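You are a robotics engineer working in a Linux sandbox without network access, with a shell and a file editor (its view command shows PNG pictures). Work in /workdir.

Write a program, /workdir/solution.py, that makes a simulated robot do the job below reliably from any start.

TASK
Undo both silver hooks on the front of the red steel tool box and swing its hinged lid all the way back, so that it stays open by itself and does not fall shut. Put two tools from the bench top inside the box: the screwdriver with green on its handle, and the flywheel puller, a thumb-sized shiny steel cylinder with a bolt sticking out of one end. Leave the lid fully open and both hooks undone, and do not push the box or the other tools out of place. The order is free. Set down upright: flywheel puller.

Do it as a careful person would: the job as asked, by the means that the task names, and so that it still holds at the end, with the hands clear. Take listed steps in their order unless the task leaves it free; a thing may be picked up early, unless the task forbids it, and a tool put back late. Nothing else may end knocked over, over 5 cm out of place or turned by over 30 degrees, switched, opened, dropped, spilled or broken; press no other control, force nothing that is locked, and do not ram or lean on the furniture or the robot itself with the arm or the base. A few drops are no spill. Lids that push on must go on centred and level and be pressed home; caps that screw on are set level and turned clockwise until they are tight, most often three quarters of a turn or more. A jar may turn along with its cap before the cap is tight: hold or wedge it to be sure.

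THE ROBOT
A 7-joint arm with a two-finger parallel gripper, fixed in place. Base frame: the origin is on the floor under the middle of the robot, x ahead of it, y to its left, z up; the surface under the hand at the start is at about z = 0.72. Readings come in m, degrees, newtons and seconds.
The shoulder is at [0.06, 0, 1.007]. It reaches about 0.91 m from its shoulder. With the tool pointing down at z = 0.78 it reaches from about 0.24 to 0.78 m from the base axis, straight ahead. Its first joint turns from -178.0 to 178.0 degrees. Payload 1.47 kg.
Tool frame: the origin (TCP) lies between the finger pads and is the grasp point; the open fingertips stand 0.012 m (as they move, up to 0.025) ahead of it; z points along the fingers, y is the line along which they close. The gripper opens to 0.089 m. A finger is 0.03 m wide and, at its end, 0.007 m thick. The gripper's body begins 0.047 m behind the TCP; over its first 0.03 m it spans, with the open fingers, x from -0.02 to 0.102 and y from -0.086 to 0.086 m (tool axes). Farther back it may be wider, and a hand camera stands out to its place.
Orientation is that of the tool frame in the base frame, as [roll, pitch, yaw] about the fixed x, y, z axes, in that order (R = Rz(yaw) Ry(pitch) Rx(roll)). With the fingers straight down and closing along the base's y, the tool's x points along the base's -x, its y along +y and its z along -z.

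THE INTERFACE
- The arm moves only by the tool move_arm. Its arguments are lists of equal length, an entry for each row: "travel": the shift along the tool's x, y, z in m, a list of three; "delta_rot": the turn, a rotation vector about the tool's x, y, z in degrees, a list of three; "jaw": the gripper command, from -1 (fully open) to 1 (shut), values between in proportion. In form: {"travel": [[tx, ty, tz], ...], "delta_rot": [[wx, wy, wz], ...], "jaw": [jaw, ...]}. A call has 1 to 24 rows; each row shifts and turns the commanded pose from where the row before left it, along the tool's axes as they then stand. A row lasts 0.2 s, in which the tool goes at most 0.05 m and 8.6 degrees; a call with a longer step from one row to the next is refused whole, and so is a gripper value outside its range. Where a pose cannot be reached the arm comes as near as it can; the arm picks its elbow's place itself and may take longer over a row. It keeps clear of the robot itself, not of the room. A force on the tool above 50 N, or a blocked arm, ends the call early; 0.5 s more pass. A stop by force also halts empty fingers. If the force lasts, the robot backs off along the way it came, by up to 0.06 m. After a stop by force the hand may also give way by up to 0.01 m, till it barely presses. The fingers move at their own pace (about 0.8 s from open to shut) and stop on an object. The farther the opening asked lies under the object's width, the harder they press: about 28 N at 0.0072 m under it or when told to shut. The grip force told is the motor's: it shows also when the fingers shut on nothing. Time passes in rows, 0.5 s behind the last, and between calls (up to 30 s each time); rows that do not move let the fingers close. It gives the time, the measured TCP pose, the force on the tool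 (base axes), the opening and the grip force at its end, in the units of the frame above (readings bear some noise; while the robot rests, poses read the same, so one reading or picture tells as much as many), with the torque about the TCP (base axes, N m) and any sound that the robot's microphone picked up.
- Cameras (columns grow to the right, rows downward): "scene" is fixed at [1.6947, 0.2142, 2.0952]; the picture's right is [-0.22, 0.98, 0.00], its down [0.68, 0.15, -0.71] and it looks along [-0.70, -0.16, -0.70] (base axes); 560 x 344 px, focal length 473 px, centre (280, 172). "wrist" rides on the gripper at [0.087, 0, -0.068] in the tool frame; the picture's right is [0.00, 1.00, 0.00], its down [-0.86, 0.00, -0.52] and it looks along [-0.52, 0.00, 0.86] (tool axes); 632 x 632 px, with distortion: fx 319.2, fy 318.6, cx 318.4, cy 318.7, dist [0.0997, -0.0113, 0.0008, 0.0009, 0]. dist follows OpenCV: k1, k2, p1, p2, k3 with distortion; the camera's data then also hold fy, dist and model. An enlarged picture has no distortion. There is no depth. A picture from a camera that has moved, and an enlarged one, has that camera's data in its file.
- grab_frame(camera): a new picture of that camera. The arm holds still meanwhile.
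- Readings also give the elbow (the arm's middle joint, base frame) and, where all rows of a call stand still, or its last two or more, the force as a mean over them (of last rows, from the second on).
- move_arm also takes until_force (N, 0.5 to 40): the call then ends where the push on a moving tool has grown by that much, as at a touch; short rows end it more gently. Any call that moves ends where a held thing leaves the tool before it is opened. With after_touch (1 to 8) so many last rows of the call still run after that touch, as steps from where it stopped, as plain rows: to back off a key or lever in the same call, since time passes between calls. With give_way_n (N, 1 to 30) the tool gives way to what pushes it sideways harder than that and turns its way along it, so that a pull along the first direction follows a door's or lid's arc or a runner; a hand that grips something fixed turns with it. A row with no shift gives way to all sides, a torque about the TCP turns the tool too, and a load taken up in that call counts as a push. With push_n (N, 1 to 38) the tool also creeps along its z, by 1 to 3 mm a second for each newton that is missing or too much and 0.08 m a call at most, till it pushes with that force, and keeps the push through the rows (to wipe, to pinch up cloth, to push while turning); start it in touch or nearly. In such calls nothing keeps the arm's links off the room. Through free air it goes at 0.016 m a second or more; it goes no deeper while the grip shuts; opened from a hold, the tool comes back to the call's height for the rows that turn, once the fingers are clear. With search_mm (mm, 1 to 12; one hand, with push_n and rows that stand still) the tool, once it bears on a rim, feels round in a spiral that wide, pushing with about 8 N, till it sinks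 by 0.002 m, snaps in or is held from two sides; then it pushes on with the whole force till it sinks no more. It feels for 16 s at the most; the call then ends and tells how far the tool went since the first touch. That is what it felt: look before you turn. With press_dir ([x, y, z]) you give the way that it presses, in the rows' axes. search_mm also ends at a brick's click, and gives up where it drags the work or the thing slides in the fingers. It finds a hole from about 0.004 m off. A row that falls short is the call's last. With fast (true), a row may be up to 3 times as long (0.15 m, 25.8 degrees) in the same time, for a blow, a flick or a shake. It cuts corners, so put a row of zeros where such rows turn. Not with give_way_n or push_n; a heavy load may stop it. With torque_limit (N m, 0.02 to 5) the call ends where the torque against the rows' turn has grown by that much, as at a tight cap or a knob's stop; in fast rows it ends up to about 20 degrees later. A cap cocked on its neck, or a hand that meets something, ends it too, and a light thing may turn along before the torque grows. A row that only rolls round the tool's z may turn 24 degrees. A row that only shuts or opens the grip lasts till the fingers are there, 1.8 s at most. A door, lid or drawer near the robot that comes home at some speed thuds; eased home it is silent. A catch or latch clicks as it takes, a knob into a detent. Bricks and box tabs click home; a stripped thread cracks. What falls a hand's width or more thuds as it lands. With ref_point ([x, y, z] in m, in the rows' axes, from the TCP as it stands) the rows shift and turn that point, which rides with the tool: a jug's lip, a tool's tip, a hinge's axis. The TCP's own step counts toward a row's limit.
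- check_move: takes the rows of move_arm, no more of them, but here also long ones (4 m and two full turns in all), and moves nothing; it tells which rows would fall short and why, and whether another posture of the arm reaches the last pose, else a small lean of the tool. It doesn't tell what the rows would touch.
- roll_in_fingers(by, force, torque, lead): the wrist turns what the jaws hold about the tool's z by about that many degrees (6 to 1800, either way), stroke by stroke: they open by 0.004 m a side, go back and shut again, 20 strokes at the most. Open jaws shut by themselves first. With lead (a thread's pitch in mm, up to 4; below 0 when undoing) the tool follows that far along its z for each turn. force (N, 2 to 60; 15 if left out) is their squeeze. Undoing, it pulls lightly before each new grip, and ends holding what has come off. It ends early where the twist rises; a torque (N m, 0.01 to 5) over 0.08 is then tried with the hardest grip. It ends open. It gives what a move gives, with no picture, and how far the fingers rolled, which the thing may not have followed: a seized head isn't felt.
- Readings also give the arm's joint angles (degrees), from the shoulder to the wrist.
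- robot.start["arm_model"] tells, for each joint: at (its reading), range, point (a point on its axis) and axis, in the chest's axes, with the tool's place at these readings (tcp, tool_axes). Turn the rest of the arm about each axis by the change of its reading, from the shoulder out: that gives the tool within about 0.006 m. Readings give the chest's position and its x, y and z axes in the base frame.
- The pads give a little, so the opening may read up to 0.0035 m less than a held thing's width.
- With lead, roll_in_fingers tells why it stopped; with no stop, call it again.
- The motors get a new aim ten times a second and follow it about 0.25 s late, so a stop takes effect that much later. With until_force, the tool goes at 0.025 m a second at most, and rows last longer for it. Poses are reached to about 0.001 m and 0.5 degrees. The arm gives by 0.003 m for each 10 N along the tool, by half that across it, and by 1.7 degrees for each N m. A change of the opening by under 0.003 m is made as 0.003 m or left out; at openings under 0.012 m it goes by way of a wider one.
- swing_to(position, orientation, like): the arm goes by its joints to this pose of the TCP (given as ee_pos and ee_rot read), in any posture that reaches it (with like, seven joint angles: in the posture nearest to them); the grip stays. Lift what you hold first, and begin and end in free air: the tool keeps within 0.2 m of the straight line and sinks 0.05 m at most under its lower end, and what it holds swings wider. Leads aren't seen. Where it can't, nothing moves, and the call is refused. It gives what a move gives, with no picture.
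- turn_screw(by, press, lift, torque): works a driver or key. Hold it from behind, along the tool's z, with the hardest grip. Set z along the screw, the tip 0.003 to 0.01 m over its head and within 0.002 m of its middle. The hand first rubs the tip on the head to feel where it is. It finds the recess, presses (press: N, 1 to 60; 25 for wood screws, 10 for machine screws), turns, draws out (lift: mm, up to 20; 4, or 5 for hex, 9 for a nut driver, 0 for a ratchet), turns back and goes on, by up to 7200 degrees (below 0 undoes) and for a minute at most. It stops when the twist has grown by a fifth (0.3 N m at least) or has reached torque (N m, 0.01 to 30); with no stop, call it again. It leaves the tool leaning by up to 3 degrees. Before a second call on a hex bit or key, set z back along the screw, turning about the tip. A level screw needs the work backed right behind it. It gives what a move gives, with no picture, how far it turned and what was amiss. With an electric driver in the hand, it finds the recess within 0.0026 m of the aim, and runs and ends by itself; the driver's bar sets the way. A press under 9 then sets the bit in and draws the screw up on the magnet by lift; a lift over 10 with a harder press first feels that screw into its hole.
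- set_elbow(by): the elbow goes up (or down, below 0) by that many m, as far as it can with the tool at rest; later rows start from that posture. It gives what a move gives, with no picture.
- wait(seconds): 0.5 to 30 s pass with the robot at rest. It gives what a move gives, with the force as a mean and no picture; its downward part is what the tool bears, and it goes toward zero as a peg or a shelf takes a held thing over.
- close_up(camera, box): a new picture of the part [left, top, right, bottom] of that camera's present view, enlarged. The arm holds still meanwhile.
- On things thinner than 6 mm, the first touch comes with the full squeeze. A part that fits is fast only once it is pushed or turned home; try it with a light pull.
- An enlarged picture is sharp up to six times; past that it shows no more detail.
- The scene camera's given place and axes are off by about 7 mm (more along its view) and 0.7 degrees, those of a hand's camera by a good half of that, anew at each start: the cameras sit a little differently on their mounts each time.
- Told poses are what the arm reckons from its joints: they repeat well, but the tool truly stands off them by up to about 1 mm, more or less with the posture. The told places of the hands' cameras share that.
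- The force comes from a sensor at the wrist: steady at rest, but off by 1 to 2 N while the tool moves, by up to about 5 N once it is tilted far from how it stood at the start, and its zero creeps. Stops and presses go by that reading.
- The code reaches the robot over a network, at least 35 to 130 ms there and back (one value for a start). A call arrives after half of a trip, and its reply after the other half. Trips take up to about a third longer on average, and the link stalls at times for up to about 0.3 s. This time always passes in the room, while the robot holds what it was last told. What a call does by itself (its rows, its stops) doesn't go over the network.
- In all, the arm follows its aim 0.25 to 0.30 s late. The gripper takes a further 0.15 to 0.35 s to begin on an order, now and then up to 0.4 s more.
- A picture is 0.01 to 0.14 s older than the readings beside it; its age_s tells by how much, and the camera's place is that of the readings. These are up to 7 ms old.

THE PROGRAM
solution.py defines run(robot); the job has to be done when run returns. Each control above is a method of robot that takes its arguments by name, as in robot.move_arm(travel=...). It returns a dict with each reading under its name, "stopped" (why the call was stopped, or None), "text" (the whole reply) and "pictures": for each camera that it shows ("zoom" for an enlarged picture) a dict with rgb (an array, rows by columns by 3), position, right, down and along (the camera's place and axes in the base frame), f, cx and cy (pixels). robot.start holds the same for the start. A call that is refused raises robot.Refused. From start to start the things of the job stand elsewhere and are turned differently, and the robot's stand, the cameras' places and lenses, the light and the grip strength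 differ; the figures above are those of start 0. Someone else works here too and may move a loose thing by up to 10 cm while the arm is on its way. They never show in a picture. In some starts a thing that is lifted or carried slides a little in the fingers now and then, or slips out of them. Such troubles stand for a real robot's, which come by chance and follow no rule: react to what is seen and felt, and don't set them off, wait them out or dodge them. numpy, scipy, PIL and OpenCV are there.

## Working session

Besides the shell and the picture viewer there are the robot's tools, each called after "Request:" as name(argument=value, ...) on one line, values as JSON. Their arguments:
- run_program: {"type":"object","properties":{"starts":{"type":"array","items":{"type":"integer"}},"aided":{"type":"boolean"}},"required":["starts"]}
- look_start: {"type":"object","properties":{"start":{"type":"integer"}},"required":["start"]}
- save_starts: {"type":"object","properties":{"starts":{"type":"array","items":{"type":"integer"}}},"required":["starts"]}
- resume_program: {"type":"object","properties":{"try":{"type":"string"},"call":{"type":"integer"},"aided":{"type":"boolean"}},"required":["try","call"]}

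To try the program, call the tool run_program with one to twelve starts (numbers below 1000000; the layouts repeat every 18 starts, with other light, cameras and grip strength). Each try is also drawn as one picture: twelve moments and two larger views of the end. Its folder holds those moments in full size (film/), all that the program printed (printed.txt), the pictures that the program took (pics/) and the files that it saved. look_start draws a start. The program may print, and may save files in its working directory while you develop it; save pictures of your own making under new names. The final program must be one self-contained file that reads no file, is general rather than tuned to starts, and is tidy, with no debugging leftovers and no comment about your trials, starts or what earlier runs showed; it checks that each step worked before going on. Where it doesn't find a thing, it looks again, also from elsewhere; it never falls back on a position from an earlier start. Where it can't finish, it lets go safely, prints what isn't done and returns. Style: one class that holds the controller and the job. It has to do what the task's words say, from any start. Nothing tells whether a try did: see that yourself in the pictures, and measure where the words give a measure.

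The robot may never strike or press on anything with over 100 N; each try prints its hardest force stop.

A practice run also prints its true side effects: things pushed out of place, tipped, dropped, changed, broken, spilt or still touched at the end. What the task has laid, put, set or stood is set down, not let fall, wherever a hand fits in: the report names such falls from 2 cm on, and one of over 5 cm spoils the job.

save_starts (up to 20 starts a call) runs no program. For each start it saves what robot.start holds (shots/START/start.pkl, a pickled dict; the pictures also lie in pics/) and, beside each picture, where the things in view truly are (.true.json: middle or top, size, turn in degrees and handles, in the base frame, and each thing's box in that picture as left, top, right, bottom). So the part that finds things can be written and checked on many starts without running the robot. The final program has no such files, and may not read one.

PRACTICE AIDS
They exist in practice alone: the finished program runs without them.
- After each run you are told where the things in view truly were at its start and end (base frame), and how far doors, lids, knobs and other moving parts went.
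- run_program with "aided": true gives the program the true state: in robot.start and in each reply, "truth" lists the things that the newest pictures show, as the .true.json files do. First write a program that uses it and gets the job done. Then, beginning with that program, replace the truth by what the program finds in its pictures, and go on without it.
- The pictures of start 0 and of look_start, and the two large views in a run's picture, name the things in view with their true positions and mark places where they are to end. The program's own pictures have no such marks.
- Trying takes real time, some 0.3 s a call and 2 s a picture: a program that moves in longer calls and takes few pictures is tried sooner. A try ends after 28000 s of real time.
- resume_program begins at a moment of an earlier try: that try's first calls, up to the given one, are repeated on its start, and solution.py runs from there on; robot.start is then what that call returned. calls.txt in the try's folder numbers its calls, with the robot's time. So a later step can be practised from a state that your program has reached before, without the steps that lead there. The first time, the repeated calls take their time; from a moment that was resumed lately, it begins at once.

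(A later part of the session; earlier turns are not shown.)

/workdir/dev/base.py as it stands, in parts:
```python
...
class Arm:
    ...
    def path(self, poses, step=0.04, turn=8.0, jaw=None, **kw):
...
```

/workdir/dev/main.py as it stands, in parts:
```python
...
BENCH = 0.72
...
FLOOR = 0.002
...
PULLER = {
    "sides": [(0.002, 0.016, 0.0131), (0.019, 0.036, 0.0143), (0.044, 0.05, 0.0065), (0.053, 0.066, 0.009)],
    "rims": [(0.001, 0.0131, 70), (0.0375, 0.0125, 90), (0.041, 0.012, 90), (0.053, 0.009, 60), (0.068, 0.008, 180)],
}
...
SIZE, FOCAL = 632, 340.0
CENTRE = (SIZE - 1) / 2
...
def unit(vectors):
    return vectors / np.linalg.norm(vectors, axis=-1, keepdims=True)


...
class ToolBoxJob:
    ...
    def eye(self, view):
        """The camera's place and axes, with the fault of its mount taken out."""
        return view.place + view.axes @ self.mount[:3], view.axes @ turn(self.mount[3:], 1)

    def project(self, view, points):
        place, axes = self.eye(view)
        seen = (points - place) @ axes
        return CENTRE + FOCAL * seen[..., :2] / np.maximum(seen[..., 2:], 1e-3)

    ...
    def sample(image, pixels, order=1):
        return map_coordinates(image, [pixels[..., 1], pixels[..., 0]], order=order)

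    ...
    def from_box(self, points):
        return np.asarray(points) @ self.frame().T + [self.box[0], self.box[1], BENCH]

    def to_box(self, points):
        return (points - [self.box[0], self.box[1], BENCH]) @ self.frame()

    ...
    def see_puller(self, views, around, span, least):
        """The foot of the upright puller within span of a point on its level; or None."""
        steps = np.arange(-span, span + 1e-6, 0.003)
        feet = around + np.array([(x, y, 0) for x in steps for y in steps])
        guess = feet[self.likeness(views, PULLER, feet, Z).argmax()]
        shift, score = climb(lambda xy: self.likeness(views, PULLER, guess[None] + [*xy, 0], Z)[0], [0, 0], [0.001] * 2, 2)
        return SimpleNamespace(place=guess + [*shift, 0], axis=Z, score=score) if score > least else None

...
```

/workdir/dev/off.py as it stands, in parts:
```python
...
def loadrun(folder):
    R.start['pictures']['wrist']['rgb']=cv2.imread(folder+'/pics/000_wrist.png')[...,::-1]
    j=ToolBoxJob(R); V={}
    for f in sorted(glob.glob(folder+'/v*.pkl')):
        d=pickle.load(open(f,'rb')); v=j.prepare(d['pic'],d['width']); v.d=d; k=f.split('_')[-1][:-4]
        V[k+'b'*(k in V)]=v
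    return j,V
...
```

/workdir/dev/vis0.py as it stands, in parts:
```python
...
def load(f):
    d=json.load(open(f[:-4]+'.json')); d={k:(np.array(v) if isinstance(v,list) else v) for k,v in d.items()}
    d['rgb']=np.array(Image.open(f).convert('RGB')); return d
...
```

View /workdir/start0/pics/000_scene.png

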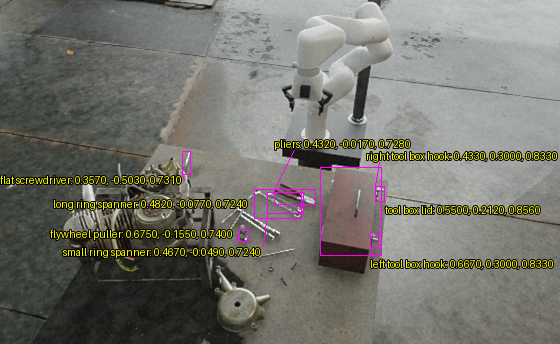

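View /tmp/m.png

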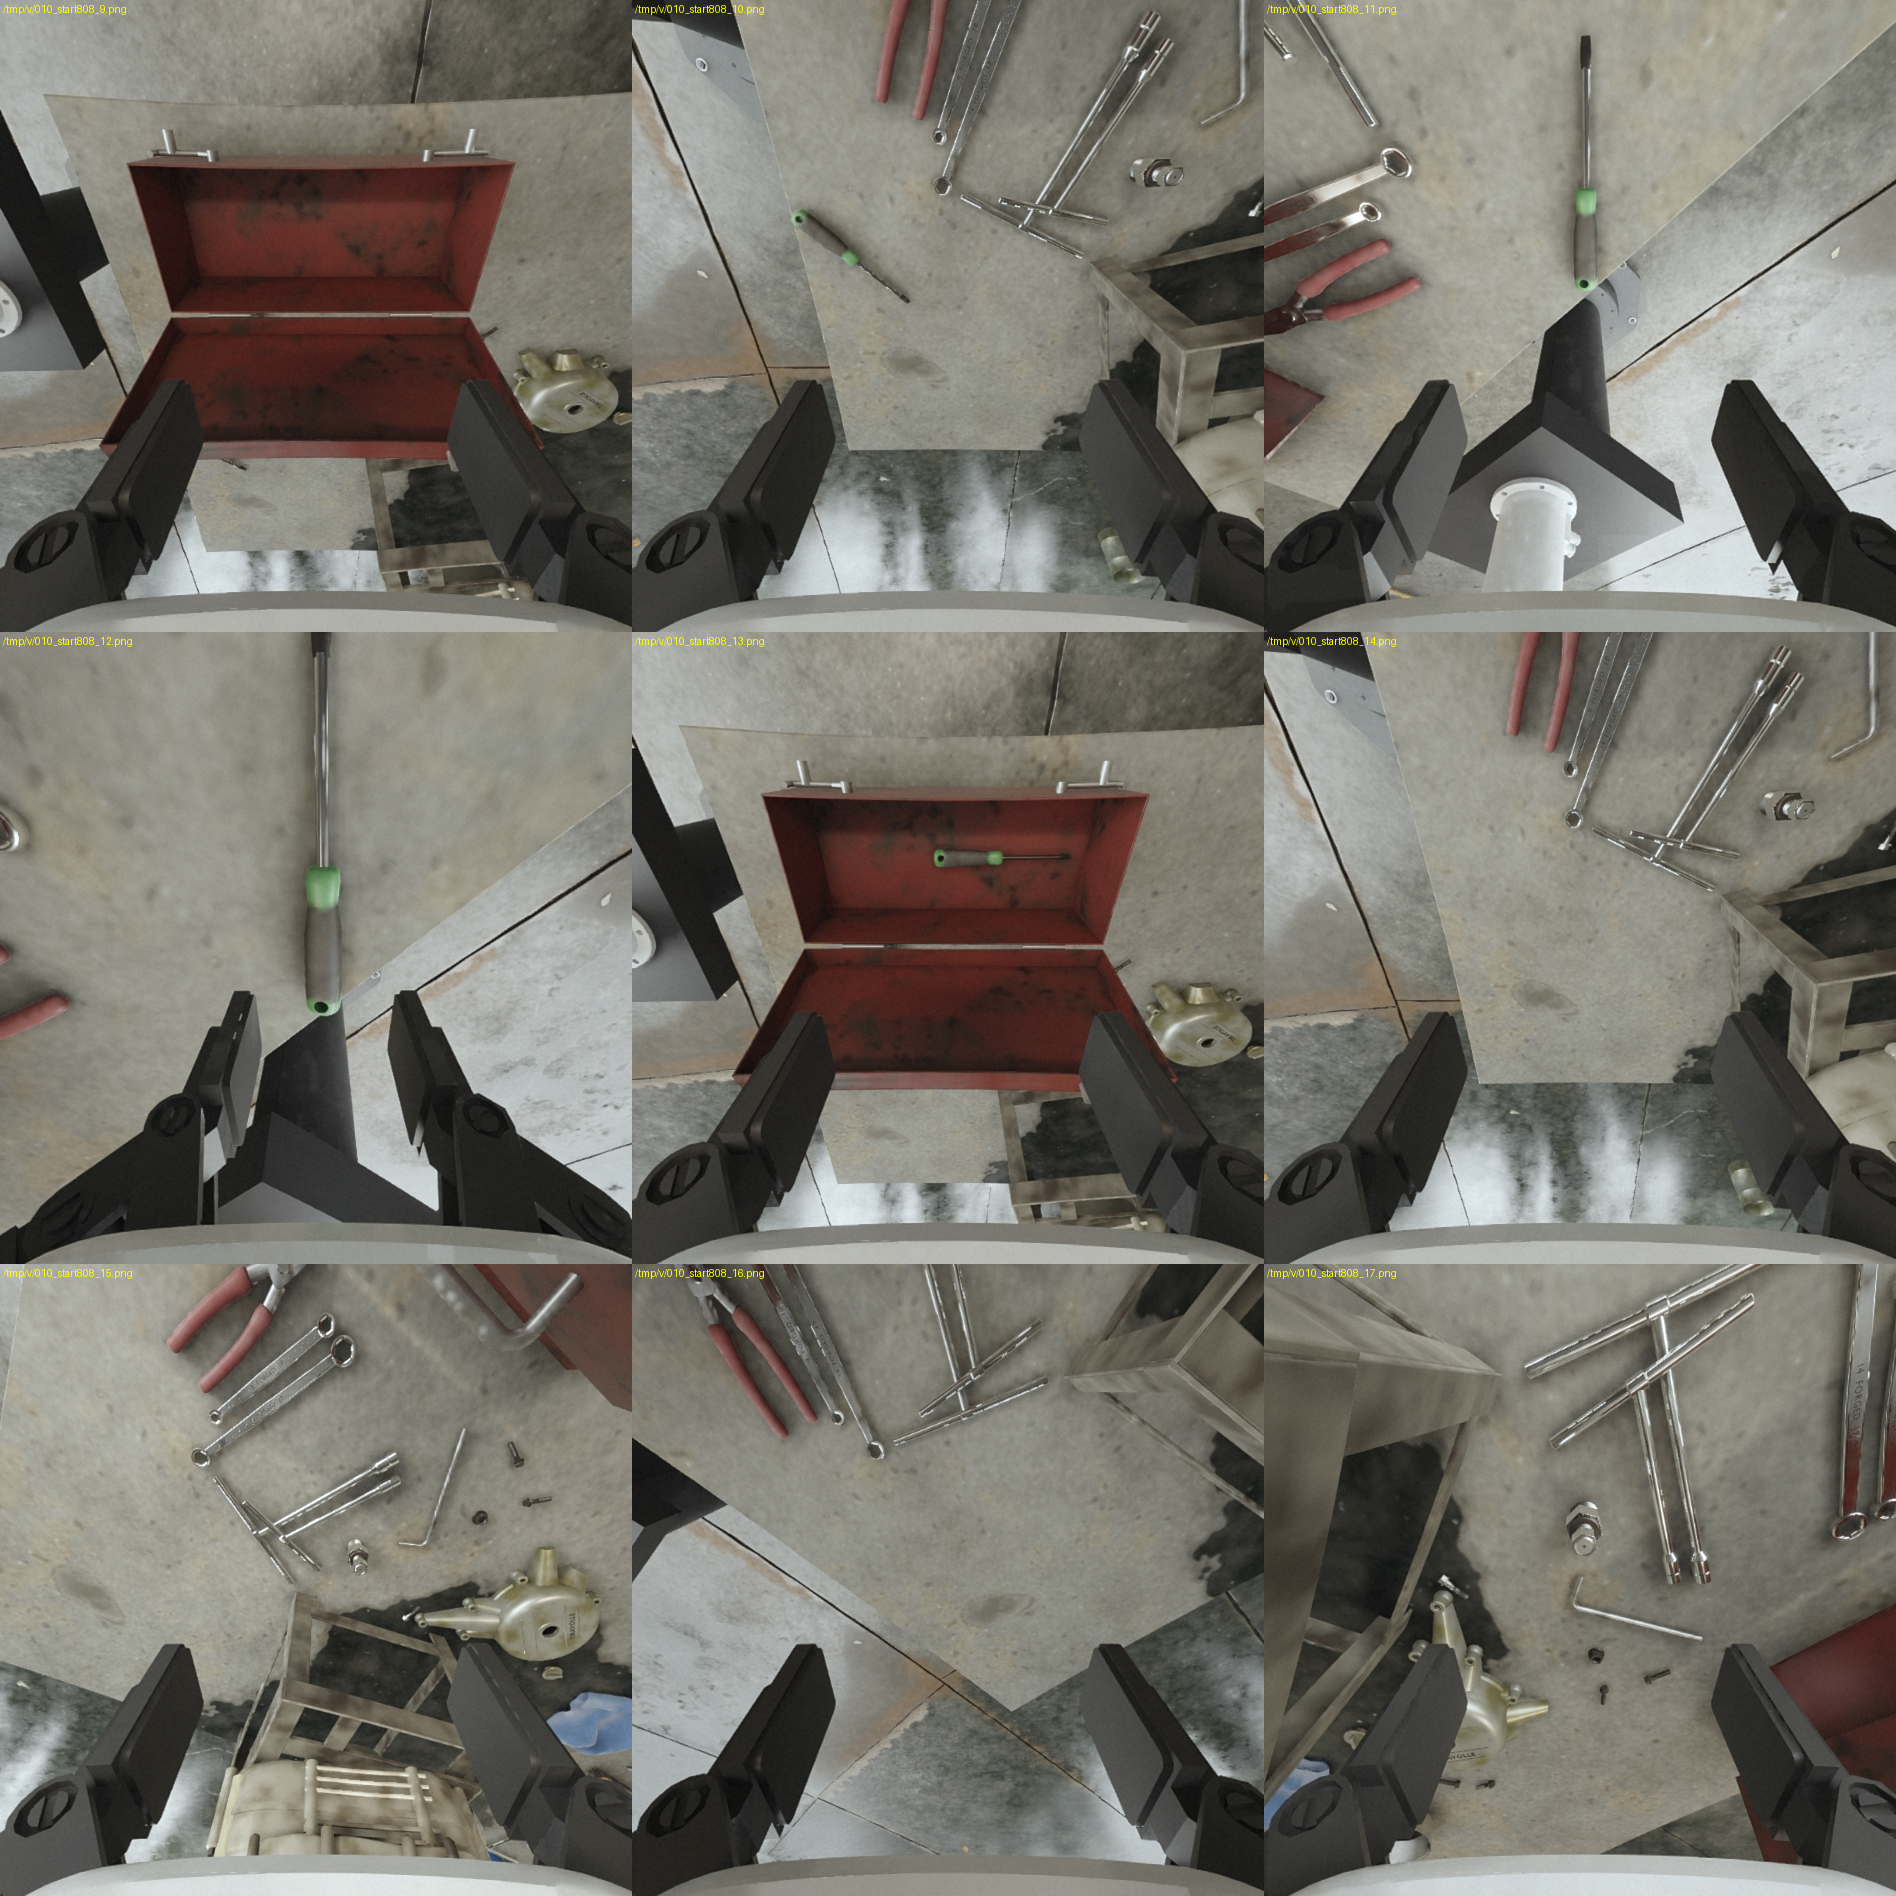

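```bash
cd /workdir && cat runs/010_start808/printed.txt | head -30; sed -n 1,12p runs/010_start808/calls.txt | cut -c1-400; cat dev/kin.py; python3 -c "
import pickle,numpy as np
np.set_printoptions(precision=4,suppress=True)
s=pickle.load(open('shots/5/start.pkl','rb'))
print(s.keys()); print(s['arm_model']); print(s['text'][:1500])
"; cat tab.py; python3 tab.py
```

```text
1 4.6 s swing_to
2 5.7 s wait
3 5.7 s grab_frame
4 7.5 s move_arm
5 8.5 s wait
6 8.5 s grab_frame
7 11.0 s move_arm
8 12.0 s wait
9 12.1 s grab_frame
10 13.7 s move_arm
11 14.7 s wait
12 14.8 s grab_frame
import numpy as np, pickle
from scipy.spatial.transform import Rotation as Rot
class Kin:
    def __init__(s, start):
        m=start['arm_model']; s.at=np.array(m['at']); s.rng=np.array(m['range']); s.pt=np.array(m['point'])+np.array(start['chest position'])
        s.ax=np.array(m['axis']); s.ax/=np.linalg.norm(s.ax,axis=1)[:,None]; s.tcp=np.array(m['tcp'])+np.array(start['chest position']); s.R0=np.array(m['tool_axes']).T
    def fk(s,q):
        R=np.eye(3); t=np.zeros(3); P=[];A=[]
        for i in range(7):
            P.append(R@s.pt[i]+t); A.append(R@s.ax[i])
            Ri=Rot.from_rotvec(s.ax[i]*np.radians(q[i]-s.at[i])).as_matrix()
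            t=t+R@(s.pt[i]-Ri@s.pt[i]); R=R@Ri
        return R@s.tcp+t, R@s.R0, np.array(P), np.array(A)
    def ik(s,p,R,q=None,n=200):
        p=np.array(p,float)
        if q is None:
            b=np.degrees(np.arctan2(p[1],p[0])); h=np.degrees(np.arctan2(R[1,0],R[0,0]))
            q=[b,20,0,90,0,70,(b-h+180)%360-180]
        q=np.array(q,float)
        for k in range(n):
            x,S,P,A=s.fk(q)
            e=np.r_[p-x,0.3*Rot.from_matrix(R@S.T).as_rotvec()]
            J=np.r_[np.cross(A,x-P).T,0.3*A.T]
            Jp=J.T@np.linalg.inv(J@J.T+1e-4*np.eye(6))
            z=np.zeros(7); z[2]=-0.2*np.radians(q[2])*(k<n-30)
            dq=Jp@e+(np.eye(7)-Jp@J)@z
            q=np.clip(q+np.degrees(dq)*min(1,0.2/max(abs(dq).max(),1e-9)),s.rng[:,0],s.rng[:,1])
        return q,np.linalg.norm(e)
if __name__=='__main__':
    exec(open('dev/base.py').read())
    k=Kin(pickle.load(open('shots/4/start.pkl','rb')))
    print(k.fk([44.1, 25.3, -12.5, 78.4, 5.3, 77.3, -58.3])[:3])
    print(k.fk([0,0,0,0,0,0,0]))
    for p in ([0.7,0.32,0.80],[0.75,0.22,0.80],[0.75,0.32,0.80],[0.41,0.22,0.8],[0.41,0.32,0.8]):
        for t in (0,20,45):
            q,e=k.ik(p,rot([0,1,0],-t)@down(90)); print(p,t,q.round(),round(e,4))
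    for t in (0,20,40,60,80,100):
        a=np.radians(31+t); p=[0.55,0.027+0.12*np.cos(a),0.829+0.12*np.sin(a)]
        q,e=k.ik(p,rot([1,0,0],t*0.7)@down(0)); print(np.round(p,3),t,q.round(),round(e,4),k.fk(q)[2][[3,5]].round(3).tolist())
dict_keys(['stopped', 'text', 'time', 'ee_pos', 'ee_rot', 'ft_force', 'wrist_torque', 'width', 'grasp_force', 'joint angles', 'elbow', 'chest position', 'chest axes', 'pictures', 'arm_model'])
{'at': [-78.4, -48.84, 43.26, 111.51, 32.37, 105.6, 143.17], 'range': [[-175.0, 175.0], [-116.0, 118.0], [-175.0, 175.0], [-3.0, 181.0], [-175.0, 175.0], [-95.0, 178.0], [-175.0, 175.0]], 'point': [[0.06, 0.0, 0.0], [0.06, 0.0, 0.0], [0.0156, 0.2161, 0.1929], [0.0559, 0.1987, 0.2216], [0.3305, 0.0441, 0.3767], [0.3305, 0.0441, 0.3767], [0.3912, -0.0016, 0.2797]], 'axis': [[0.0, 0.0, 1.0], [0.9796, 0.2011, 0.0], [-0.1514, 0.7374, 0.6582], [0.6226, 0.5884, -0.5159], [0.7698, -0.579, 0.2687], [0.6012, 0.7991, -0.0002], [-0.0003, 0.0, -1.0]], 'slides': [False, False, False, False, False, False, False], 'tcp': [0.3912, -0.0016, 0.1299], 'tool_axes': [[-1.0, 0.0021, 0.0003], [0.0021, 1.0, 0.0], [-0.0003, 0.0, -1.0]]}
time: 0.0
ee_pos: [0.3911, -0.0018, 1.1369]
ee_rot: [180.0, 0.0, 179.9]
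ft_force: [0.0, 0.0, 0.0]
wrist_torque: [0.0, 0.0, 0.0]
width: 0.0888
grasp_force: 0.0
joint angles: [-78.4, -48.8, 43.3, 111.5, 32.4, 105.6, 143.2]
elbow: [0.0559, 0.1988, 1.229]
chest position: [0.0002, -0.0001, 1.0071]
chest axes: [[1.0, -0.0004, 0.0], [0.0004, 1.0, 0.0], [0.0, 0.0, 1.0]]
import json,pickle,numpy as np
from PIL import Image
for s in range(18):
    T={}
    for c in ('scene','wrist'):
        for t in json.load(open(f'shots/{s}/pics/000_{c}.true.json'))['things']: T.setdefault(t['name'],t)
    d=pickle.load(open(f'shots/{s}/start.pkl','rb'))
    print(s,d['ee_pos'],d['chest position'],d['pictures']['scene']['position'],d['pictures']['scene']['f'],d['pictures']['wrist']['f'])
    for n,t in T.items():
        print('   ',n,t['centre'],t.get('yaw'),t.get('pivot',''),t.get('axis',''),t.get('size',''),t.get('tilt',''))
for c,(w,h),nx in (('scene',(560,344),3),('wrist',(632,632),3)):
  for part in range(2):
    im=Image.new('RGB',(w*3,h*3))
    for i in range(9):
        s=part*9+i
        d=pickle.load(open(f'shots/{s}/start.pkl','rb'))
        im.paste(Image.fromarray(d['pictures'][c]['rgb']).resize((w,h)),((i%3)*w,(i//3)*h))
    im.save(f'pics/m_{c}{part}.png')
0 [0.3912, 0.0068, 1.1267] [-0.0001, -0.0001, 1.007] [1.6947 0.2142 2.0952] 472.6 319.2
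    left tool box hook [0.667, 0.3, 0.833] None [0.66, 0.296, 0.794] [0.0, 1.0, 0.0]  
    right tool box hook [0.433, 0.3, 0.833] None [0.44, 0.296, 0.794] [0.0, -1.0, 0.0]  
    tool box lid [0.55, 0.212, 0.856] None [0.55, 0.127, 0.829] [1.0, 0.0, 0.0]  
    flywheel puller [0.675, -0.155, 0.74] 180.0   [0.031, 0.027, 0.041] 0
    flat screwdriver [0.357, -0.503, 0.731] -168.0   [0.184, 0.024, 0.022] 0
    pliers [0.432, -0.017, 0.728] 70.0   [0.173, 0.04, 0.016] 1
    small ring spanner [0.467, -0.049, 0.724] 67.0   [0.167, 0.018, 0.008] 0
    long ring spanner [0.482, -0.077, 0.724] 66.0   [0.224, 0.026, 0.008] 0
1 [0.3906, 0.0148, 1.1762] [0.0, 0.0001, 1.0071] [1.0988 0.1931 1.582 ] 371.7 319.2
    left tool box hook [0.667, 0.25, 0.833] None [0.66, 0.246, 0.794] [0.0, 1.0, 0.0]  
    right tool box hook [0.433, 0.25, 0.833] None [0.44, 0.246, 0.794] [0.0, -1.0, 0.0]  
    tool box lid [0.55, 0.162, 0.856] None [0.55, 0.077, 0.829] [1.0, 0.0, 0.0]  
    flywheel puller [0.675, -0.205, 0.74] 180.0   [0.031, 0.027, 0.041] 0
    flat screwdriver [0.425, -0.533, 0.731] -140.0   [0.184, 0.024, 0.022] 0
2 [0.3883, 0.0509, 1.0972] [0.0, 0.0001, 1.0068] [0.4594 0.673  1.4099] 415.1 319.2
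    left tool box hook [0.667, 0.2, 0.833] None [0.66, 0.196, 0.794] [0.0, 1.0, 0.0]  
    right tool box hook [0.433, 0.2, 0.833] None [0.44, 0.196, 0.794] [0.0, -1.0, 0.0]  
    tool box lid [0.55, 0.112, 0.856] None [0.55, 0.027, 0.829] [1.0, 0.0, 0.0]  
    flywheel puller [0.675, -0.255, 0.74] 180.0   [0.031, 0.027, 0.041] 0
    flat screwdriver [0.357, -0.474, 0.731] -176.0   [0.184, 0.024, 0.022] 0
    steel tool box [0.55, 0.11, 0.775] 180.0   [0.36, 0.16, 0.11] 0
    pliers [0.432, -0.117, 0.728] 70.0   [0.173, 0.04, 0.016] 1
    small ring spanner [0.467, -0.149, 0.724] 67.0   [0.167, 0.018, 0.008] 0
    long ring spanner [0.482, -0.177, 0.724] 66.0   [0.224, 0.026, 0.008] 0
3 [0.2284, 0.3113, 1.1812] [-0.0001, 0.0002, 1.007] [0.4473 0.6553 1.5401] 384.2 319.2
    left tool box hook [0.667, 0.25, 0.833] None [0.66, 0.246, 0.794] [0.0, 1.0, 0.0]  
    right tool box hook [0.433, 0.25, 0.833] None [0.44, 0.246, 0.794] [0.0, -1.0, 0.0]  
    tool box lid [0.55, 0.162, 0.856] None [0.55, 0.077, 0.829] [1.0, 0.0, 0.0]  
    flywheel puller [0.675, -0.205, 0.74] 180.0   [0.031, 0.027, 0.041] 0
    flat screwdriver [0.401, -0.534, 0.731] -108.0   [0.184, 0.024, 0.022] 0
4 [0.2907, 0.3656, 1.1594] [0.0001, 0.0001, 1.0071] [0.5253 0.7019 1.5   ] 387.8 319.2
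    left tool box hook [0.667, 0.3, 0.833] None [0.66, 0.296, 0.794] [0.0, 1.0, 0.0]  
    right tool box hook [0.433, 0.3, 0.833] None [0.44, 0.296, 0.794] [0.0, -1.0, 0.0]  
    tool box lid [0.55, 0.212, 0.856] None [0.55, 0.127, 0.829] [1.0, 0.0, 0.0]  
    flywheel puller [0.675, -0.155, 0.74] 180.0   [0.031, 0.027, 0.041] 0
    flat screwdriver [0.507, -0.361, 0.731] 175.0   [0.184, 0.024, 0.022] 0
5 [0.3911, -0.0018, 1.1369] [0.0002, -0.0001, 1.0071] [1.4925 0.2724 2.2306] 472.6 319.2
    left tool box hook [0.667, 0.3, 0.833] None [0.66, 0.296, 0.794] [0.0, 1.0, 0.0]  
    right tool box hook [0.433, 0.3, 0.833] None [0.44, 0.296, 0.794] [0.0, -1.0, 0.0]  
    tool box lid [0.55, 0.212, 0.856] None [0.55, 0.127, 0.829] [1.0, 0.0, 0.0]  
    flywheel puller [0.675, -0.155, 0.74] 180.0   [0.031, 0.027, 0.041] 0
    flat screwdriver [0.4, -0.363, 0.731] -142.0   [0.184, 0.024, 0.022] 0
    pliers [0.432, -0.017, 0.728] 70.0   [0.173, 0.04, 0.016] 1
    small ring spanner [0.467, -0.049, 0.724] 67.0   [0.167, 0.018, 0.008] 0
    long ring spanner [0.482, -0.077, 0.724] 66.0   [0.224, 0.026, 0.008] 0
6 [0.3727, -0.1199, 1.1218] [-0.0001, -0.0001, 1.0071] [0.4687 0.6869 1.4296] 383.5 319.2
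    left tool box hook [0.667, 0.25, 0.833] None [0.66, 0.246, 0.794] [0.0, 1.0, 0.0]  
    right tool box hook [0.433, 0.25, 0.833] None [0.44, 0.246, 0.794] [0.0, -1.0, 0.0]  
    tool box lid [0.55, 0.162, 0.856] None [0.55, 0.077, 0.829] [1.0, 0.0, 0.0]  
    flywheel puller [0.675, -0.205, 0.74] 180.0   [0.031, 0.027, 0.041] 0
    flat screwdriver [0.478, -0.526, 0.731] -42.0   [0.184, 0.024, 0.022] 0
    pliers [0.432, -0.067, 0.728] 70.0   [0.173, 0.04, 0.016] 1
    small ring spanner [0.467, -0.099, 0.724] 67.0   [0.167, 0.018, 0.008] 0
    long ring spanner [0.482, -0.127, 0.724] 66.0   [0.224, 0.026, 0.008] 0
7 [0.3854, 0.0693, 1.0928] [-0.0, 0.0001, 1.007] [1.1165 0.7751 1.6004] 472.6 319.2
    left tool box hook [0.667, 0.25, 0.833] None [0.66, 0.246, 0.794] [0.0, 1.0, 0.0]  
    right tool box hook [0.433, 0.25, 0.833] None [0.44, 0.246, 0.794] [0.0, -1.0, 0.0]  
    tool box lid [0.55, 0.162, 0.856] None [0.55, 0.077, 0.829] [1.0, 0.0, 0.0]  
    flywheel puller [0.675, -0.205, 0.74] 180.0   [0.031, 0.027, 0.041] 0
    flat screwdriver [0.367, -0.561, 0.731] -77.0   [0.184, 0.024, 0.022] 0
    steel tool box [0.55, 0.16, 0.775] 180.0   [0.36, 0.16, 0.11] 0
    pliers [0.432, -0.067, 0.728] 70.0   [0.173, 0.04, 0.016] 1
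    small ring spanner [0.467, -0.099, 0.724] 67.0   [0.167, 0.018, 0.008] 0
    long ring spanner [0.482, -0.127, 0.724] 66.0   [0.224, 0.026, 0.008] 0
8 [0.4307, 0.1806, 1.144] [-0.0001, 0.0001, 1.0068] [1.1194 0.1625 1.4983] 370.6 319.2
    left tool box hook [0.667, 0.201, 0.833] None [0.66, 0.196, 0.794] [0.0, 1.0, 0.0]  
    right tool box hook [0.433, 0.201, 0.833] None [0.44, 0.196, 0.794] [0.0, -1.0, 0.0]  
    tool box lid [0.55, 0.112, 0.856] None [0.55, 0.027, 0.829] [1.0, 0.0, 0.0]  
    flywheel puller [0.675, -0.255, 0.74] 180.0   [0.031, 0.027, 0.041] 0
    flat screwdriver [0.363, -0.461, 0.731] 20.0   [0.184, 0.024, 0.022] 0
    steel tool box [0.55, 0.11, 0.775] -180.0   [0.36, 0.16, 0.11] 0
9 [0.3582, -0.293, 1.114] [-0.0001, -0.0, 1.0069] [0.2462 0.4352 1.6567] 366.1 319.2
    left tool box hook [0.667, 0.2, 0.833] None [0.66, 0.196, 0.794] [0.0, 1.0, 0.0]  
    right tool box hook [0.433, 0.2, 0.833] None [0.44, 0.196, 0.794] [0.0, -1.0, 0.0]  
    tool box lid [0.55, 0.112, 0.856] None [0.55, 0.027, 0.829] [1.0, 0.0, 0.0]  
    flywheel puller [0.675, -0.255, 0.74] 180.0   [0.031, 0.027, 0.041] 0
    flat screwdriver [0.475, -0.502, 0.731] -41.0   [0.184, 0.024, 0.022] 0
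    long ring spanner [0.482, -0.177, 0.724] 66.0   [0.224, 0.026, 0.008] 0
    pliers [0.432, -0.117, 0.728] 70.0   [0.173, 0.04, 0.016] 1
    small ring spanner [0.467, -0.149, 0.724] 67.0   [0.167, 0.018, 0.008] 0
    long t-spanner [0.592, -0.225, 0.727] 155.0   [0.183, 0.214, 0.018] 1
10 [0.4715, -0.0745, 1.0852] [0.0001, -0.0, 1.0071] [0.6714 0.6126 1.4976] 335.6 319.2
    left tool box hook [0.667, 0.25, 0.833] None [0.66, 0.246, 0.794] [0.0, 1.0, 0.0]  
    right tool box hook [0.433, 0.25, 0.833] None [0.44, 0.246, 0.794] [0.0, -1.0, 0.0]  
    tool box lid [0.55, 0.162, 0.856] None [0.55, 0.077, 0.829] [1.0, 0.0, 0.0]  
    flywheel puller [0.675, -0.205, 0.74] 180.0   [0.031, 0.027, 0.041] 0
    flat screwdriver [0.472, -0.519, 0.731] 154.0   [0.184, 0.024, 0.022] 0
    pliers [0.432, -0.067, 0.728] 70.0   [0.173, 0.04, 0.016] 1
    small ring spanner [0.467, -0.099, 0.724] 67.0   [0.167, 0.018, 0.008] 0
    long ring spanner [0.482, -0.127, 0.724] 66.0   [0.224, 0.026, 0.008] 0
    puller bolt [0.675, -0.205, 0.779] None [0.675, -0.205, 0.778] [0.0, 0.0, -1.0]  
    long t-spanner [0.592, -0.175, 0.727] 155.0   [0.183, 0.214, 0.018] 1
    short t-spanner [0.614, -0.182, 0.73] 153.0   [0.144, 0.192, 0.015] 6
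    puller spindle [0.675, -0.205, 0.756] None  [0.0, 0.0, -1.0]  
    steel tool box [0.55, 0.16, 0.775] 180.0   [0.36, 0.16, 0.11] 0
    bent holding rod [0.706, -0.089, 0.723] 118.0   [0.154, 0.046, 0.01] 0
    oil plug bolt [0.809, -0.356, 1.036] 180.0   [0.02, 0.02, 0.022] 0
11 [0.448, -0.2182, 1.1778] [-0.0, -0.0001, 1.007] [0.2788 0.4247 1.7358] 353.0 319.2
    left tool box hook [0.667, 0.25, 0.833] None [0.66, 0.246, 0.794] [0.0, 1.0, 0.0]  
    right tool box hook [0.433, 0.25, 0.833] None [0.44, 0.246, 0.794] [0.0, -1.0, 0.0]  
    tool box lid [0.55, 0.162, 0.856] None [0.55, 0.077, 0.829] [1.0, 0.0, 0.0]  
    flywheel puller [0.675, -0.205, 0.74] 180.0   [0.031, 0.027, 0.041] 0
    flat screwdriver [0.372, -0.541, 0.731] 1.0   [0.184, 0.024, 0.022] 0
    oil plug bolt [0.809, -0.356, 1.036] 180.0   [0.02, 0.02, 0.022] 0
    chain sprocket [0.767, -0.46, 1.05] 180.0   [0.061, 0.058, 0.008] 0
12 [0.2984, 0.2164, 1.1659] [-0.0001, -0.0001, 1.0072] [0.7956 0.8589 1.6994] 472.6 319.2
    left tool box hook [0.717, 0.2, 0.833] None [0.71, 0.196, 0.794] [0.0, 1.0, 0.0]  
    right tool box hook [0.483, 0.2, 0.833] None [0.49, 0.196, 0.794] [0.0, -1.0, 0.0]  
    tool box lid [0.6, 0.112, 0.856] None [0.6, 0.027, 0.829] [1.0, 0.0, 0.0]  
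    flywheel puller [0.725, -0.255, 0.74] 180.0   [0.031, 0.027, 0.041] 0
    flat screwdriver [0.385, -0.437, 0.731] -94.0   [0.184, 0.024, 0.022] 0
13 [0.3859, 0.2553, 1.1615] [0.0001, -0.0, 1.0071] [-0.0859  0.5364  1.3914] 463.0 319.2
    left tool box hook [0.667, 0.251, 0.833] None [0.66, 0.246, 0.794] [0.0, 1.0, 0.0]  
    right tool box hook [0.433, 0.251, 0.833] None [0.44, 0.246, 0.794] [0.0, -1.0, 0.0]  
    tool box lid [0.55, 0.162, 0.856] None [0.55, 0.077, 0.829] [1.0, 0.0, 0.0]  
    flywheel puller [0.675, -0.205, 0.74] 180.0   [0.031, 0.027, 0.041] 0
    flat screwdriver [0.479, -0.355, 0.731] 176.0   [0.184, 0.024, 0.022] 0
14 [0.3862, -0.0627, 1.1646] [-0.0, 0.0002, 1.0069] [0.1585 1.0654 2.1321] 472.6 319.2
    left tool box hook [0.667, 0.2, 0.833] None [0.66, 0.196, 0.794] [0.0, 1.0, 0.0]  
    right tool box hook [0.433, 0.2, 0.833] None [0.44, 0.196, 0.794] [0.0, -1.0, 0.0]  
    tool box lid [0.55, 0.112, 0.856] None [0.55, 0.027, 0.829] [1.0, 0.0, 0.0]  
    flywheel puller [0.675, -0.255, 0.74] 180.0   [0.031, 0.027, 0.041] 0
    flat screwdriver [0.312, -0.427, 0.731] 85.0   [0.184, 0.024, 0.022] 0
    pliers [0.432, -0.117, 0.728] 70.0   [0.173, 0.04, 0.016] 1
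15 [0.4081, -0.1242, 1.1443] [-0.0, 0.0, 1.007] [0.289  0.501  1.7032] 406.8 319.2
    left tool box hook [0.667, 0.25, 0.833] None [0.66, 0.246, 0.794] [0.0, 1.0, 0.0]  
    right tool box hook [0.433, 0.25, 0.833] None [0.44, 0.246, 0.794] [0.0, -1.0, 0.0]  
    tool box lid [0.55, 0.162, 0.856] None [0.55, 0.077, 0.829] [1.0, 0.0, 0.0]  
    flywheel puller [0.675, -0.205, 0.74] 180.0   [0.031, 0.027, 0.041] 0
    flat screwdriver [0.304, -0.494, 0.731] -49.0   [0.184, 0.024, 0.022] 0
    pliers [0.432, -0.067, 0.728] 70.0   [0.173, 0.04, 0.016] 1
    small ring spanner [0.467, -0.099, 0.724] 67.0   [0.167, 0.018, 0.008] 0
    long ring spanner [0.482, -0.127, 0.724] 66.0   [0.224, 0.026, 0.008] 0
16 [0.4719, 0.2498, 1.1327] [-0.0001, -0.0, 1.0071] [1.2716 0.1061 1.854 ] 472.6 319.2
    left tool box hook [0.667, 0.2, 0.833] None [0.66, 0.196, 0.794] [0.0, 1.0, 0.0]  
    right tool box hook [0.433, 0.2, 0.833] None [0.44, 0.196, 0.794] [0.0, -1.0, 0.0]  
    tool box lid [0.55, 0.112, 0.856] None [0.55, 0.027, 0.829] [1.0, 0.0, 0.0]  
    flywheel puller [0.675, -0.255, 0.74] 180.0   [0.031, 0.027, 0.041] 0
    flat screwdriver [0.324, -0.366, 0.731] -44.0   [0.184, 0.024, 0.022] 0
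    steel tool box [0.55, 0.11, 0.775] 180.0   [0.36, 0.16, 0.11] 0
17 [0.3899, -0.0364, 1.1468] [-0.0001, 0.0, 1.007] [1.442  0.4564 2.2308] 472.6 319.2
    left tool box hook [0.667, 0.3, 0.833] None [0.66, 0.296, 0.794] [0.0, 1.0, 0.0]  
    right tool box hook [0.433, 0.3, 0.833] None [0.44, 0.296, 0.794] [0.0, -1.0, 0.0]  
    tool box lid [0.55, 0.212, 0.856] None [0.55, 0.127, 0.829] [1.0, 0.0, 0.0]  
    flywheel puller [0.675, -0.155, 0.74] 180.0   [0.031, 0.027, 0.041] 0
    flat screwdriver [0.509, -0.447, 0.731] -36.0   [0.184, 0.024, 0.022] 0
    pliers [0.432, -0.017, 0.728] 70.0   [0.173, 0.04, 0.016] 1
    small ring spanner [0.467, -0.049, 0.724] 67.0   [0.167, 0.018, 0.008] 0
    long ring spanner [0.482, -0.077, 0.724] 66.0   [0.224, 0.026, 0.008] 0
```

```bash
cd /workdir && grep -h -B1 "^raise_elbow" runs/01*/log.txt runs/009*/log.txt | grep -o "^[a-z_]* .*q\[[^]]*\]" | awk '{print}' | sed -E 's/ (True|None) / /' | paste - - | python3 -c "
import sys,re
for l in sys.stdin:
    q=[eval(x) for x in re.findall(r'q(\[[^\]]*\])',l)]
    if len(q)==2 and q[0][1]>22 and abs(q[0][2])>15: print(q[0][:3],q[1][:3],end=' | ')
"
cat > dev/s1.py <<'E'
import sys; sys.path.insert(0,'dev')
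from off import *
import re,json
from scipy.ndimage import maximum_filter
def parts(j,views,shape,origins,axes):
    points,tangents,grp=[],[],[]
    for gi,(start,end,radius) in enumerate(shape["sides"]):
        for along,side in product(np.linspace(start,end,max(2,int((end-start)/0.0035))),(-1,1)):
            points.append((along,0,side*radius)); tangents.append((1,0,0)); grp.append(0 if side<0 else 1)
    for along,radius,arc in shape["rims"]:
        for angle in np.radians(np.arange(10-arc,arc,20)):
            points.append((along,radius*np.cos(angle),radius*np.sin(angle))); tangents.append((0,-np.sin(angle),np.cos(angle))); grp.append(2 if along<0.06 else 3)
    grp=np.array(grp); out=[];sh=[]
    for view in views:
        across=unit(np.cross(axes,j.eye(view)[0]-origins))
        frames=np.stack([np.broadcast_to(axes,across.shape),np.cross(across,axes),across],1)
        places=origins[:,None]+np.array(points)@frames
        pixels=j.project(view,places)
        run=(j.project(view,places+1e-3*np.array(tangents)@frames)-pixels)@[1,1j]
        shown=j.sample(view.free,pixels,0)
        fit=-(j.sample(view.edges,pixels)*run.conj()**2).real/(abs(run)**2+1e-9)*shown
        out.append(np.stack([fit[:,grp==g].mean(1) for g in range(4)]+[fit.mean(1)],1)); sh.append(shown.mean(1))
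    return np.array(out),np.array(sh)
def load(folder):
    j,V=loadrun(folder); L=open(folder+'/log.txt').read()
    l=[x for x in L.splitlines() if x.startswith('fit_box')][2]; a=[np.array(list(map(float,s.split()))) for s in re.findall(r'\[([^\]]*)\]',l)]
    j.box=a[0]; j.mount=a[1]/[1e3,1e3,1e3,1,1,1]
    for v in V.values():
        p=v.d['pic']; lens=np.array([[p["f"],0,p["cx"]],[0,p["fy"],p["cy"]],[0,0,1]]); ideal=np.array([[FOCAL,0,CENTRE],[0,FOCAL,CENTRE],[0,0,1]])
        mx,my=cv2.initUndistortRectifyMap(lens,np.array(p["dist"]),None,ideal,(SIZE,SIZE),cv2.CV_32FC1)
        v.free&=(np.minimum(mx,my)>2)&(np.maximum(mx,my)<SIZE-3)
    return j,V
def combos(F,S):
    w=(S>0.8)*1.; n=np.maximum(w.sum(0),min(2,len(S)))
    m=(F*w[...,None]).sum(0)/n[:,None]
    Fm=np.where(w[...,None]>0,F,9); 
    a=m[:,4]; b=np.minimum(m[:,:2].mean(1),m[:,2:4].mean(1)); c=m[:,:4].min(1)
    d=np.where(w.sum(0)>=min(2,len(S)),Fm[...,4].min(0),0)
    e=np.maximum(m[:,:4],0).prod(1)**.25
    return dict(mean=a,min2=b,min4=c,minv=d,geo=e)
if __name__=='__main__':
  for d in sorted(glob.glob('runs/009*')+glob.glob('runs/010*')):
    j,V=load(d); P=np.array([round((j.box[0]+.125)/.05-.5)*.05+.025,round((j.box[1]-.365+.005)/.05)*.05-.005,BENCH])
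    print(d[5:],P[:2])
    for ks,c,sp in ((('14','15'),j.from_box([0,-.42,0]),.3),(('17','18'),P,.13),(('19',),P,.05),(('21','22'),j.from_box([0,0,FLOOR]),.16)):
        if not all(k in V for k in ks) or ('707' in d and ks[0]!='14'): continue
        st=np.arange(-sp,sp,.003); G=c+np.array([(x,y,0) for x in st for y in st])
        if ks[0]=='21': G=G[abs(j.to_box(G)[:,1])<.066]
        C=combos(*parts(j,[V[k] for k in ks],PULLER,G,Z))
        T=P if ks[0]!='21' else G[C['mean'].argmax()]
        near=np.linalg.norm(G-T,axis=1)
        print('   ',ks,*['%s %.2f/%.2f'%(k,v[near<.006].max(),v[near>.03].max()) for k,v in C.items()])
E
python3 dev/s1.py
```

```text
[-27, 36, -51] [-39, 30, -32] | [10, 45, -47] [1, 40, -31] | [6, 41, -38] [2, 39, -31] | [-4, 36, -46] [-19, 30, -24] | [0, 35, -20] [0, 35, -20] | [10, 45, -47] [1, 40, -31] | [7, 41, -39] [2, 39, -32] | [-10, 27, -60] [-27, 19, -39] | [3, 52, -51] [-14, 43, -16] | [-8, 42, -25] [-19, 40, -7] | [-30, 43, -37] [-32, 41, -32] | [11, 46, -50] [-15, 36, -6] | [-21, 28, -23] [-21, 28, -23] | [3, 51, -50] [-14, 42, -15] | [-9, 42, -24] [-20, 40, -5] | 009_start20 [ 0.675 -0.255]
    ('14', '15') mean 0.30/0.19 min2 0.24/0.18 min4 0.18/0.14 minv 0.29/0.18 geo 0.23/0.18
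    ('17', '18') mean 0.39/0.19 min2 0.29/0.12 min4 0.24/0.08 minv 0.37/0.16 geo 0.34/0.16
    ('19',) mean 0.40/0.15 min2 0.23/0.11 min4 0.14/0.05 minv 0.40/0.15 geo 0.28/0.11
    ('21', '22') mean 0.50/0.30 min2 0.50/0.24 min4 0.45/0.13 minv 0.49/0.29 geo 0.50/0.22
009_start26 [ 0.675 -0.255]
    ('14', '15') mean 0.29/0.19 min2 0.23/0.18 min4 0.19/0.17 minv 0.27/0.18 geo 0.26/0.19
    ('17', '18') mean 0.40/0.23 min2 0.27/0.14 min4 0.26/0.12 minv 0.37/0.18 geo 0.35/0.20
    ('19',) mean 0.40/0.19 min2 0.26/0.13 min4 0.20/0.08 minv 0.40/0.19 geo 0.29/0.15
    ('21', '22') mean 0.38/0.30 min2 0.40/0.20 min4 0.25/0.15 minv 0.37/0.30 geo 0.39/0.30
010_start101 [ 0.675 -0.205]
    ('14', '15') mean 0.28/0.21 min2 0.20/0.16 min4 0.14/0.13 minv 0.25/0.20 geo 0.24/0.20
    ('17', '18') mean 0.36/0.18 min2 0.28/0.14 min4 0.24/0.08 minv 0.36/0.15 geo 0.32/0.15
    ('19',) mean 0.44/0.17 min2 0.28/0.12 min4 0.23/0.06 minv 0.44/0.17 geo 0.32/0.10
    ('21', '22') mean 0.32/0.29 min2 0.30/0.26 min4 0.20/0.16 minv 0.30/0.26 geo 0.29/0.29
010_start202 [ 0.675 -0.155]
    ('14', '15') mean 0.28/0.20 min2 0.20/0.18 min4 0.16/0.12 minv 0.28/0.18 geo 0.23/0.20
    ('17', '18') mean 0.40/0.19 min2 0.29/0.14 min4 0.28/0.13 minv 0.37/0.16 geo 0.36/0.17
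    ('19',) mean 0.36/0.21 min2 0.16/0.14 min4 0.16/0.04 minv 0.36/0.21 geo 0.28/0.14
    ('21', '22') mean 0.46/0.34 min2 0.42/0.25 min4 0.34/0.20 minv 0.45/0.29 geo 0.45/0.30
010_start303 [ 0.675 -0.205]
    ('14', '15') mean 0.29/0.24 min2 0.19/0.18 min4 0.18/0.14 minv 0.27/0.22 geo 0.24/0.23
    ('17', '18') mean 0.34/0.22 min2 0.30/0.16 min4 0.27/0.11 minv 0.34/0.15 geo 0.31/0.21
    ('19',) mean 0.38/0.19 min2 0.28/0.13 min4 0.27/0.09 minv 0.38/0.19 geo 0.31/0.14
    ('21', '22') mean 0.35/0.30 min2 0.35/0.23 min4 0.23/0.16 minv 0.33/0.29 geo 0.35/0.31
010_start404 [ 0.675 -0.255]
    ('14', '15') mean 0.29/0.20 min2 0.23/0.18 min4 0.21/0.13 minv 0.28/0.19 geo 0.26/0.18
    ('17', '18') mean 0.40/0.21 min2 0.30/0.13 min4 0.28/0.08 minv 0.37/0.16 geo 0.36/0.17
    ('19',) mean 0.35/0.20 min2 0.17/0.13 min4 0.13/0.06 minv 0.35/0.20 geo 0.24/0.12
    ('21', '22') mean 0.32/0.32 min2 0.18/0.26 min4 0.15/0.24 minv 0.30/0.27 geo 0.32/0.30
010_start505 [ 0.675 -0.205]
    ('14', '15') mean 0.28/0.25 min2 0.19/0.15 min4 0.15/0.13 minv 0.25/0.23 geo 0.22/0.20
    ('17', '18') mean 0.42/0.21 min2 0.34/0.15 min4 0.29/0.10 minv 0.40/0.15 geo 0.36/0.21
    ('19',) mean 0.38/0.15 min2 0.23/0.11 min4 0.18/0.09 minv 0.38/0.15 geo 0.25/0.11
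    ('21', '22') mean 0.38/0.27 min2 0.35/0.26 min4 0.27/0.13 minv 0.38/0.26 geo 0.36/0.25
010_start606 [ 0.725 -0.255]
    ('14', '15') mean 0.28/0.21 min2 0.19/0.20 min4 0.14/0.14 minv 0.26/0.21 geo 0.23/0.20
010_start707 [ 0.675 -0.155]
    ('14', '15') mean 0.24/0.24 min2 0.17/0.17 min4 0.10/0.14 minv 0.24/0.22 geo 0.19/0.24
010_start808 [ 0.675 -0.255]
    ('14', '15') mean 0.31/0.21 min2 0.22/0.20 min4 0.21/0.16 minv 0.30/0.17 geo 0.26/0.22
    ('17', '18') mean 0.37/0.22 min2 0.30/0.15 min4 0.29/0.11 minv 0.36/0.20 geo 0.35/0.19
    ('19',) mean 0.41/0.17 min2 0.29/0.12 min4 0.26/0.06 minv 0.41/0.17 geo 0.35/0.12
    ('21', '22') mean 0.46/0.30 min2 0.45/0.20 min4 0.39/0.17 minv 0.44/0.27 geo 0.46/0.28
```

```bash
cd /workdir && cat > dev/s2.py <<'E'
import sys; sys.path.insert(0,'dev')
from s1 import *
def crop(j,v,P,axis=Z,n=220,half=0.05,shape=None):
    p=v.d['pic']; lens=np.array([[p["f"],0,p["cx"]],[0,p["fy"],p["cy"]],[0,0,1]])
    eye,ax=j.eye(v); c=P+0.034*axis; w=unit(c-eye); r=unit(np.cross(w,axis)); d=np.cross(w,r)
    g=np.linspace(-half,half,n); pts=c+g[None,:,None]*r+g[:,None,None]*d
    px=cv2.projectPoints(((pts-eye)@ax).reshape(-1,3),np.zeros(3),np.zeros(3),lens,np.array(p['dist']))[0].reshape(n,n,2).astype(np.float32)
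    return cv2.remap(p['rgb'],px[...,0],px[...,1],cv2.INTER_CUBIC)
if __name__=='__main__':
  rows=[]
  for s in ('009_start20','010_start101','010_start404','010_start303'):
    j,V=load('runs/'+s); P=j.see_puller([V['17'],V['18']],j.from_box([.125,-.365,0]),.01,0).place
    Q=j.see_puller([V[k] for k in ('20','21','22')],j.from_box([0,0,FLOOR]),.08,0).place
    rows.append(np.hstack([crop(j,V[k],P) for k in ('14','15','17','18','19')]+[crop(j,V[k],Q) for k in ('21','22')]))
  cv2.imwrite('/tmp/m.png',np.vstack(rows)[...,::-1])
E
python3 dev/s2.py; cat dev/e6.py; ls runs/008_start5/pics
```

```text
def run(robot):
    a=Arm(robot)
    B=np.array(a.truth('tool box lid')['pivot'])-[0,-0.083,0.109]
    a.swing([0.5,0.25,1.15],down(90),[30,20,0,90,0,70,-60])
    def zoom(P,half,tag):
        o=a.look(tag); c=o['pictures']['wrist']; d=np.array(P)-c['position']
        u=c['cx']+c['f']*(d@c['right'])/(d@c['along']); v=c['cy']+c['f']*(d@c['down'])/(d@c['along'])
        z=robot.close_up(camera='wrist',box=[int(u-half),int(v-half),int(u+half),int(v+half)])
        pickle.dump(z['pictures']['zoom'],open('z_%s.pkl'%tag,'wb'))
    a.go(B+[0,0.17,0.20],rot([1,0,0],-15)@down(90)); zoom(B+[.11,.09,.1],60,'hook')
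    a.go(B+[0,0.15,0.16],rot([1,0,0],-25)@down(90)); zoom(B+[.11,.09,.1],60,'hook2')
    a.go([0.5,0.25,1.1],down(90))
    a.go([0.5,-0.15,1.0],down(90)); a.look('x')
    G=np.array(a.truth('flywheel puller')['centre'])
    a.go(G+[0,0,0.15],down(120)); zoom(G+[0,0,.02],60,'p0')
    a.go(G+[-0.03,0.052,0.07],down(120)); zoom(G+[0,0,.02],70,'p1')
    R=down(150)@rot([0,1,0],-30)
    a.go(G+[0,0,.03]-R@[0,0,.06]+[0,0,.02],R); zoom(G+[0,0,.02],80,'p2')
    a.go([0.45,-0.25,1.0],down(90)); a.look('y')
    t=a.truth('flat screwdriver'); G=np.array(t['centre']); h=t['yaw']%180-90
    a.go(G+down(h)@[-.06,0,-.14],down(h)); zoom(G,150,'s0')
    print(t)
000_scene.json
000_scene.png
000_wrist.json
000_wrist.png
005_wrist.json
005_wrist.png
006_zoom.json
006_zoom.png
009_wrist.json
009_wrist.png
010_zoom.json
010_zoom.png
015_wrist.json
015_wrist.png
019_wrist.json
019_wrist.png
020_zoom.json
020_zoom.png
023_wrist.json
023_wrist.png
024_zoom.json
024_zoom.png
028_wrist.json
028_wrist.png
029_zoom.json
029_zoom.png
032_wrist.json
032_wrist.png
037_wrist.json
037_wrist.png
038_zoom.json
038_zoom.png
```

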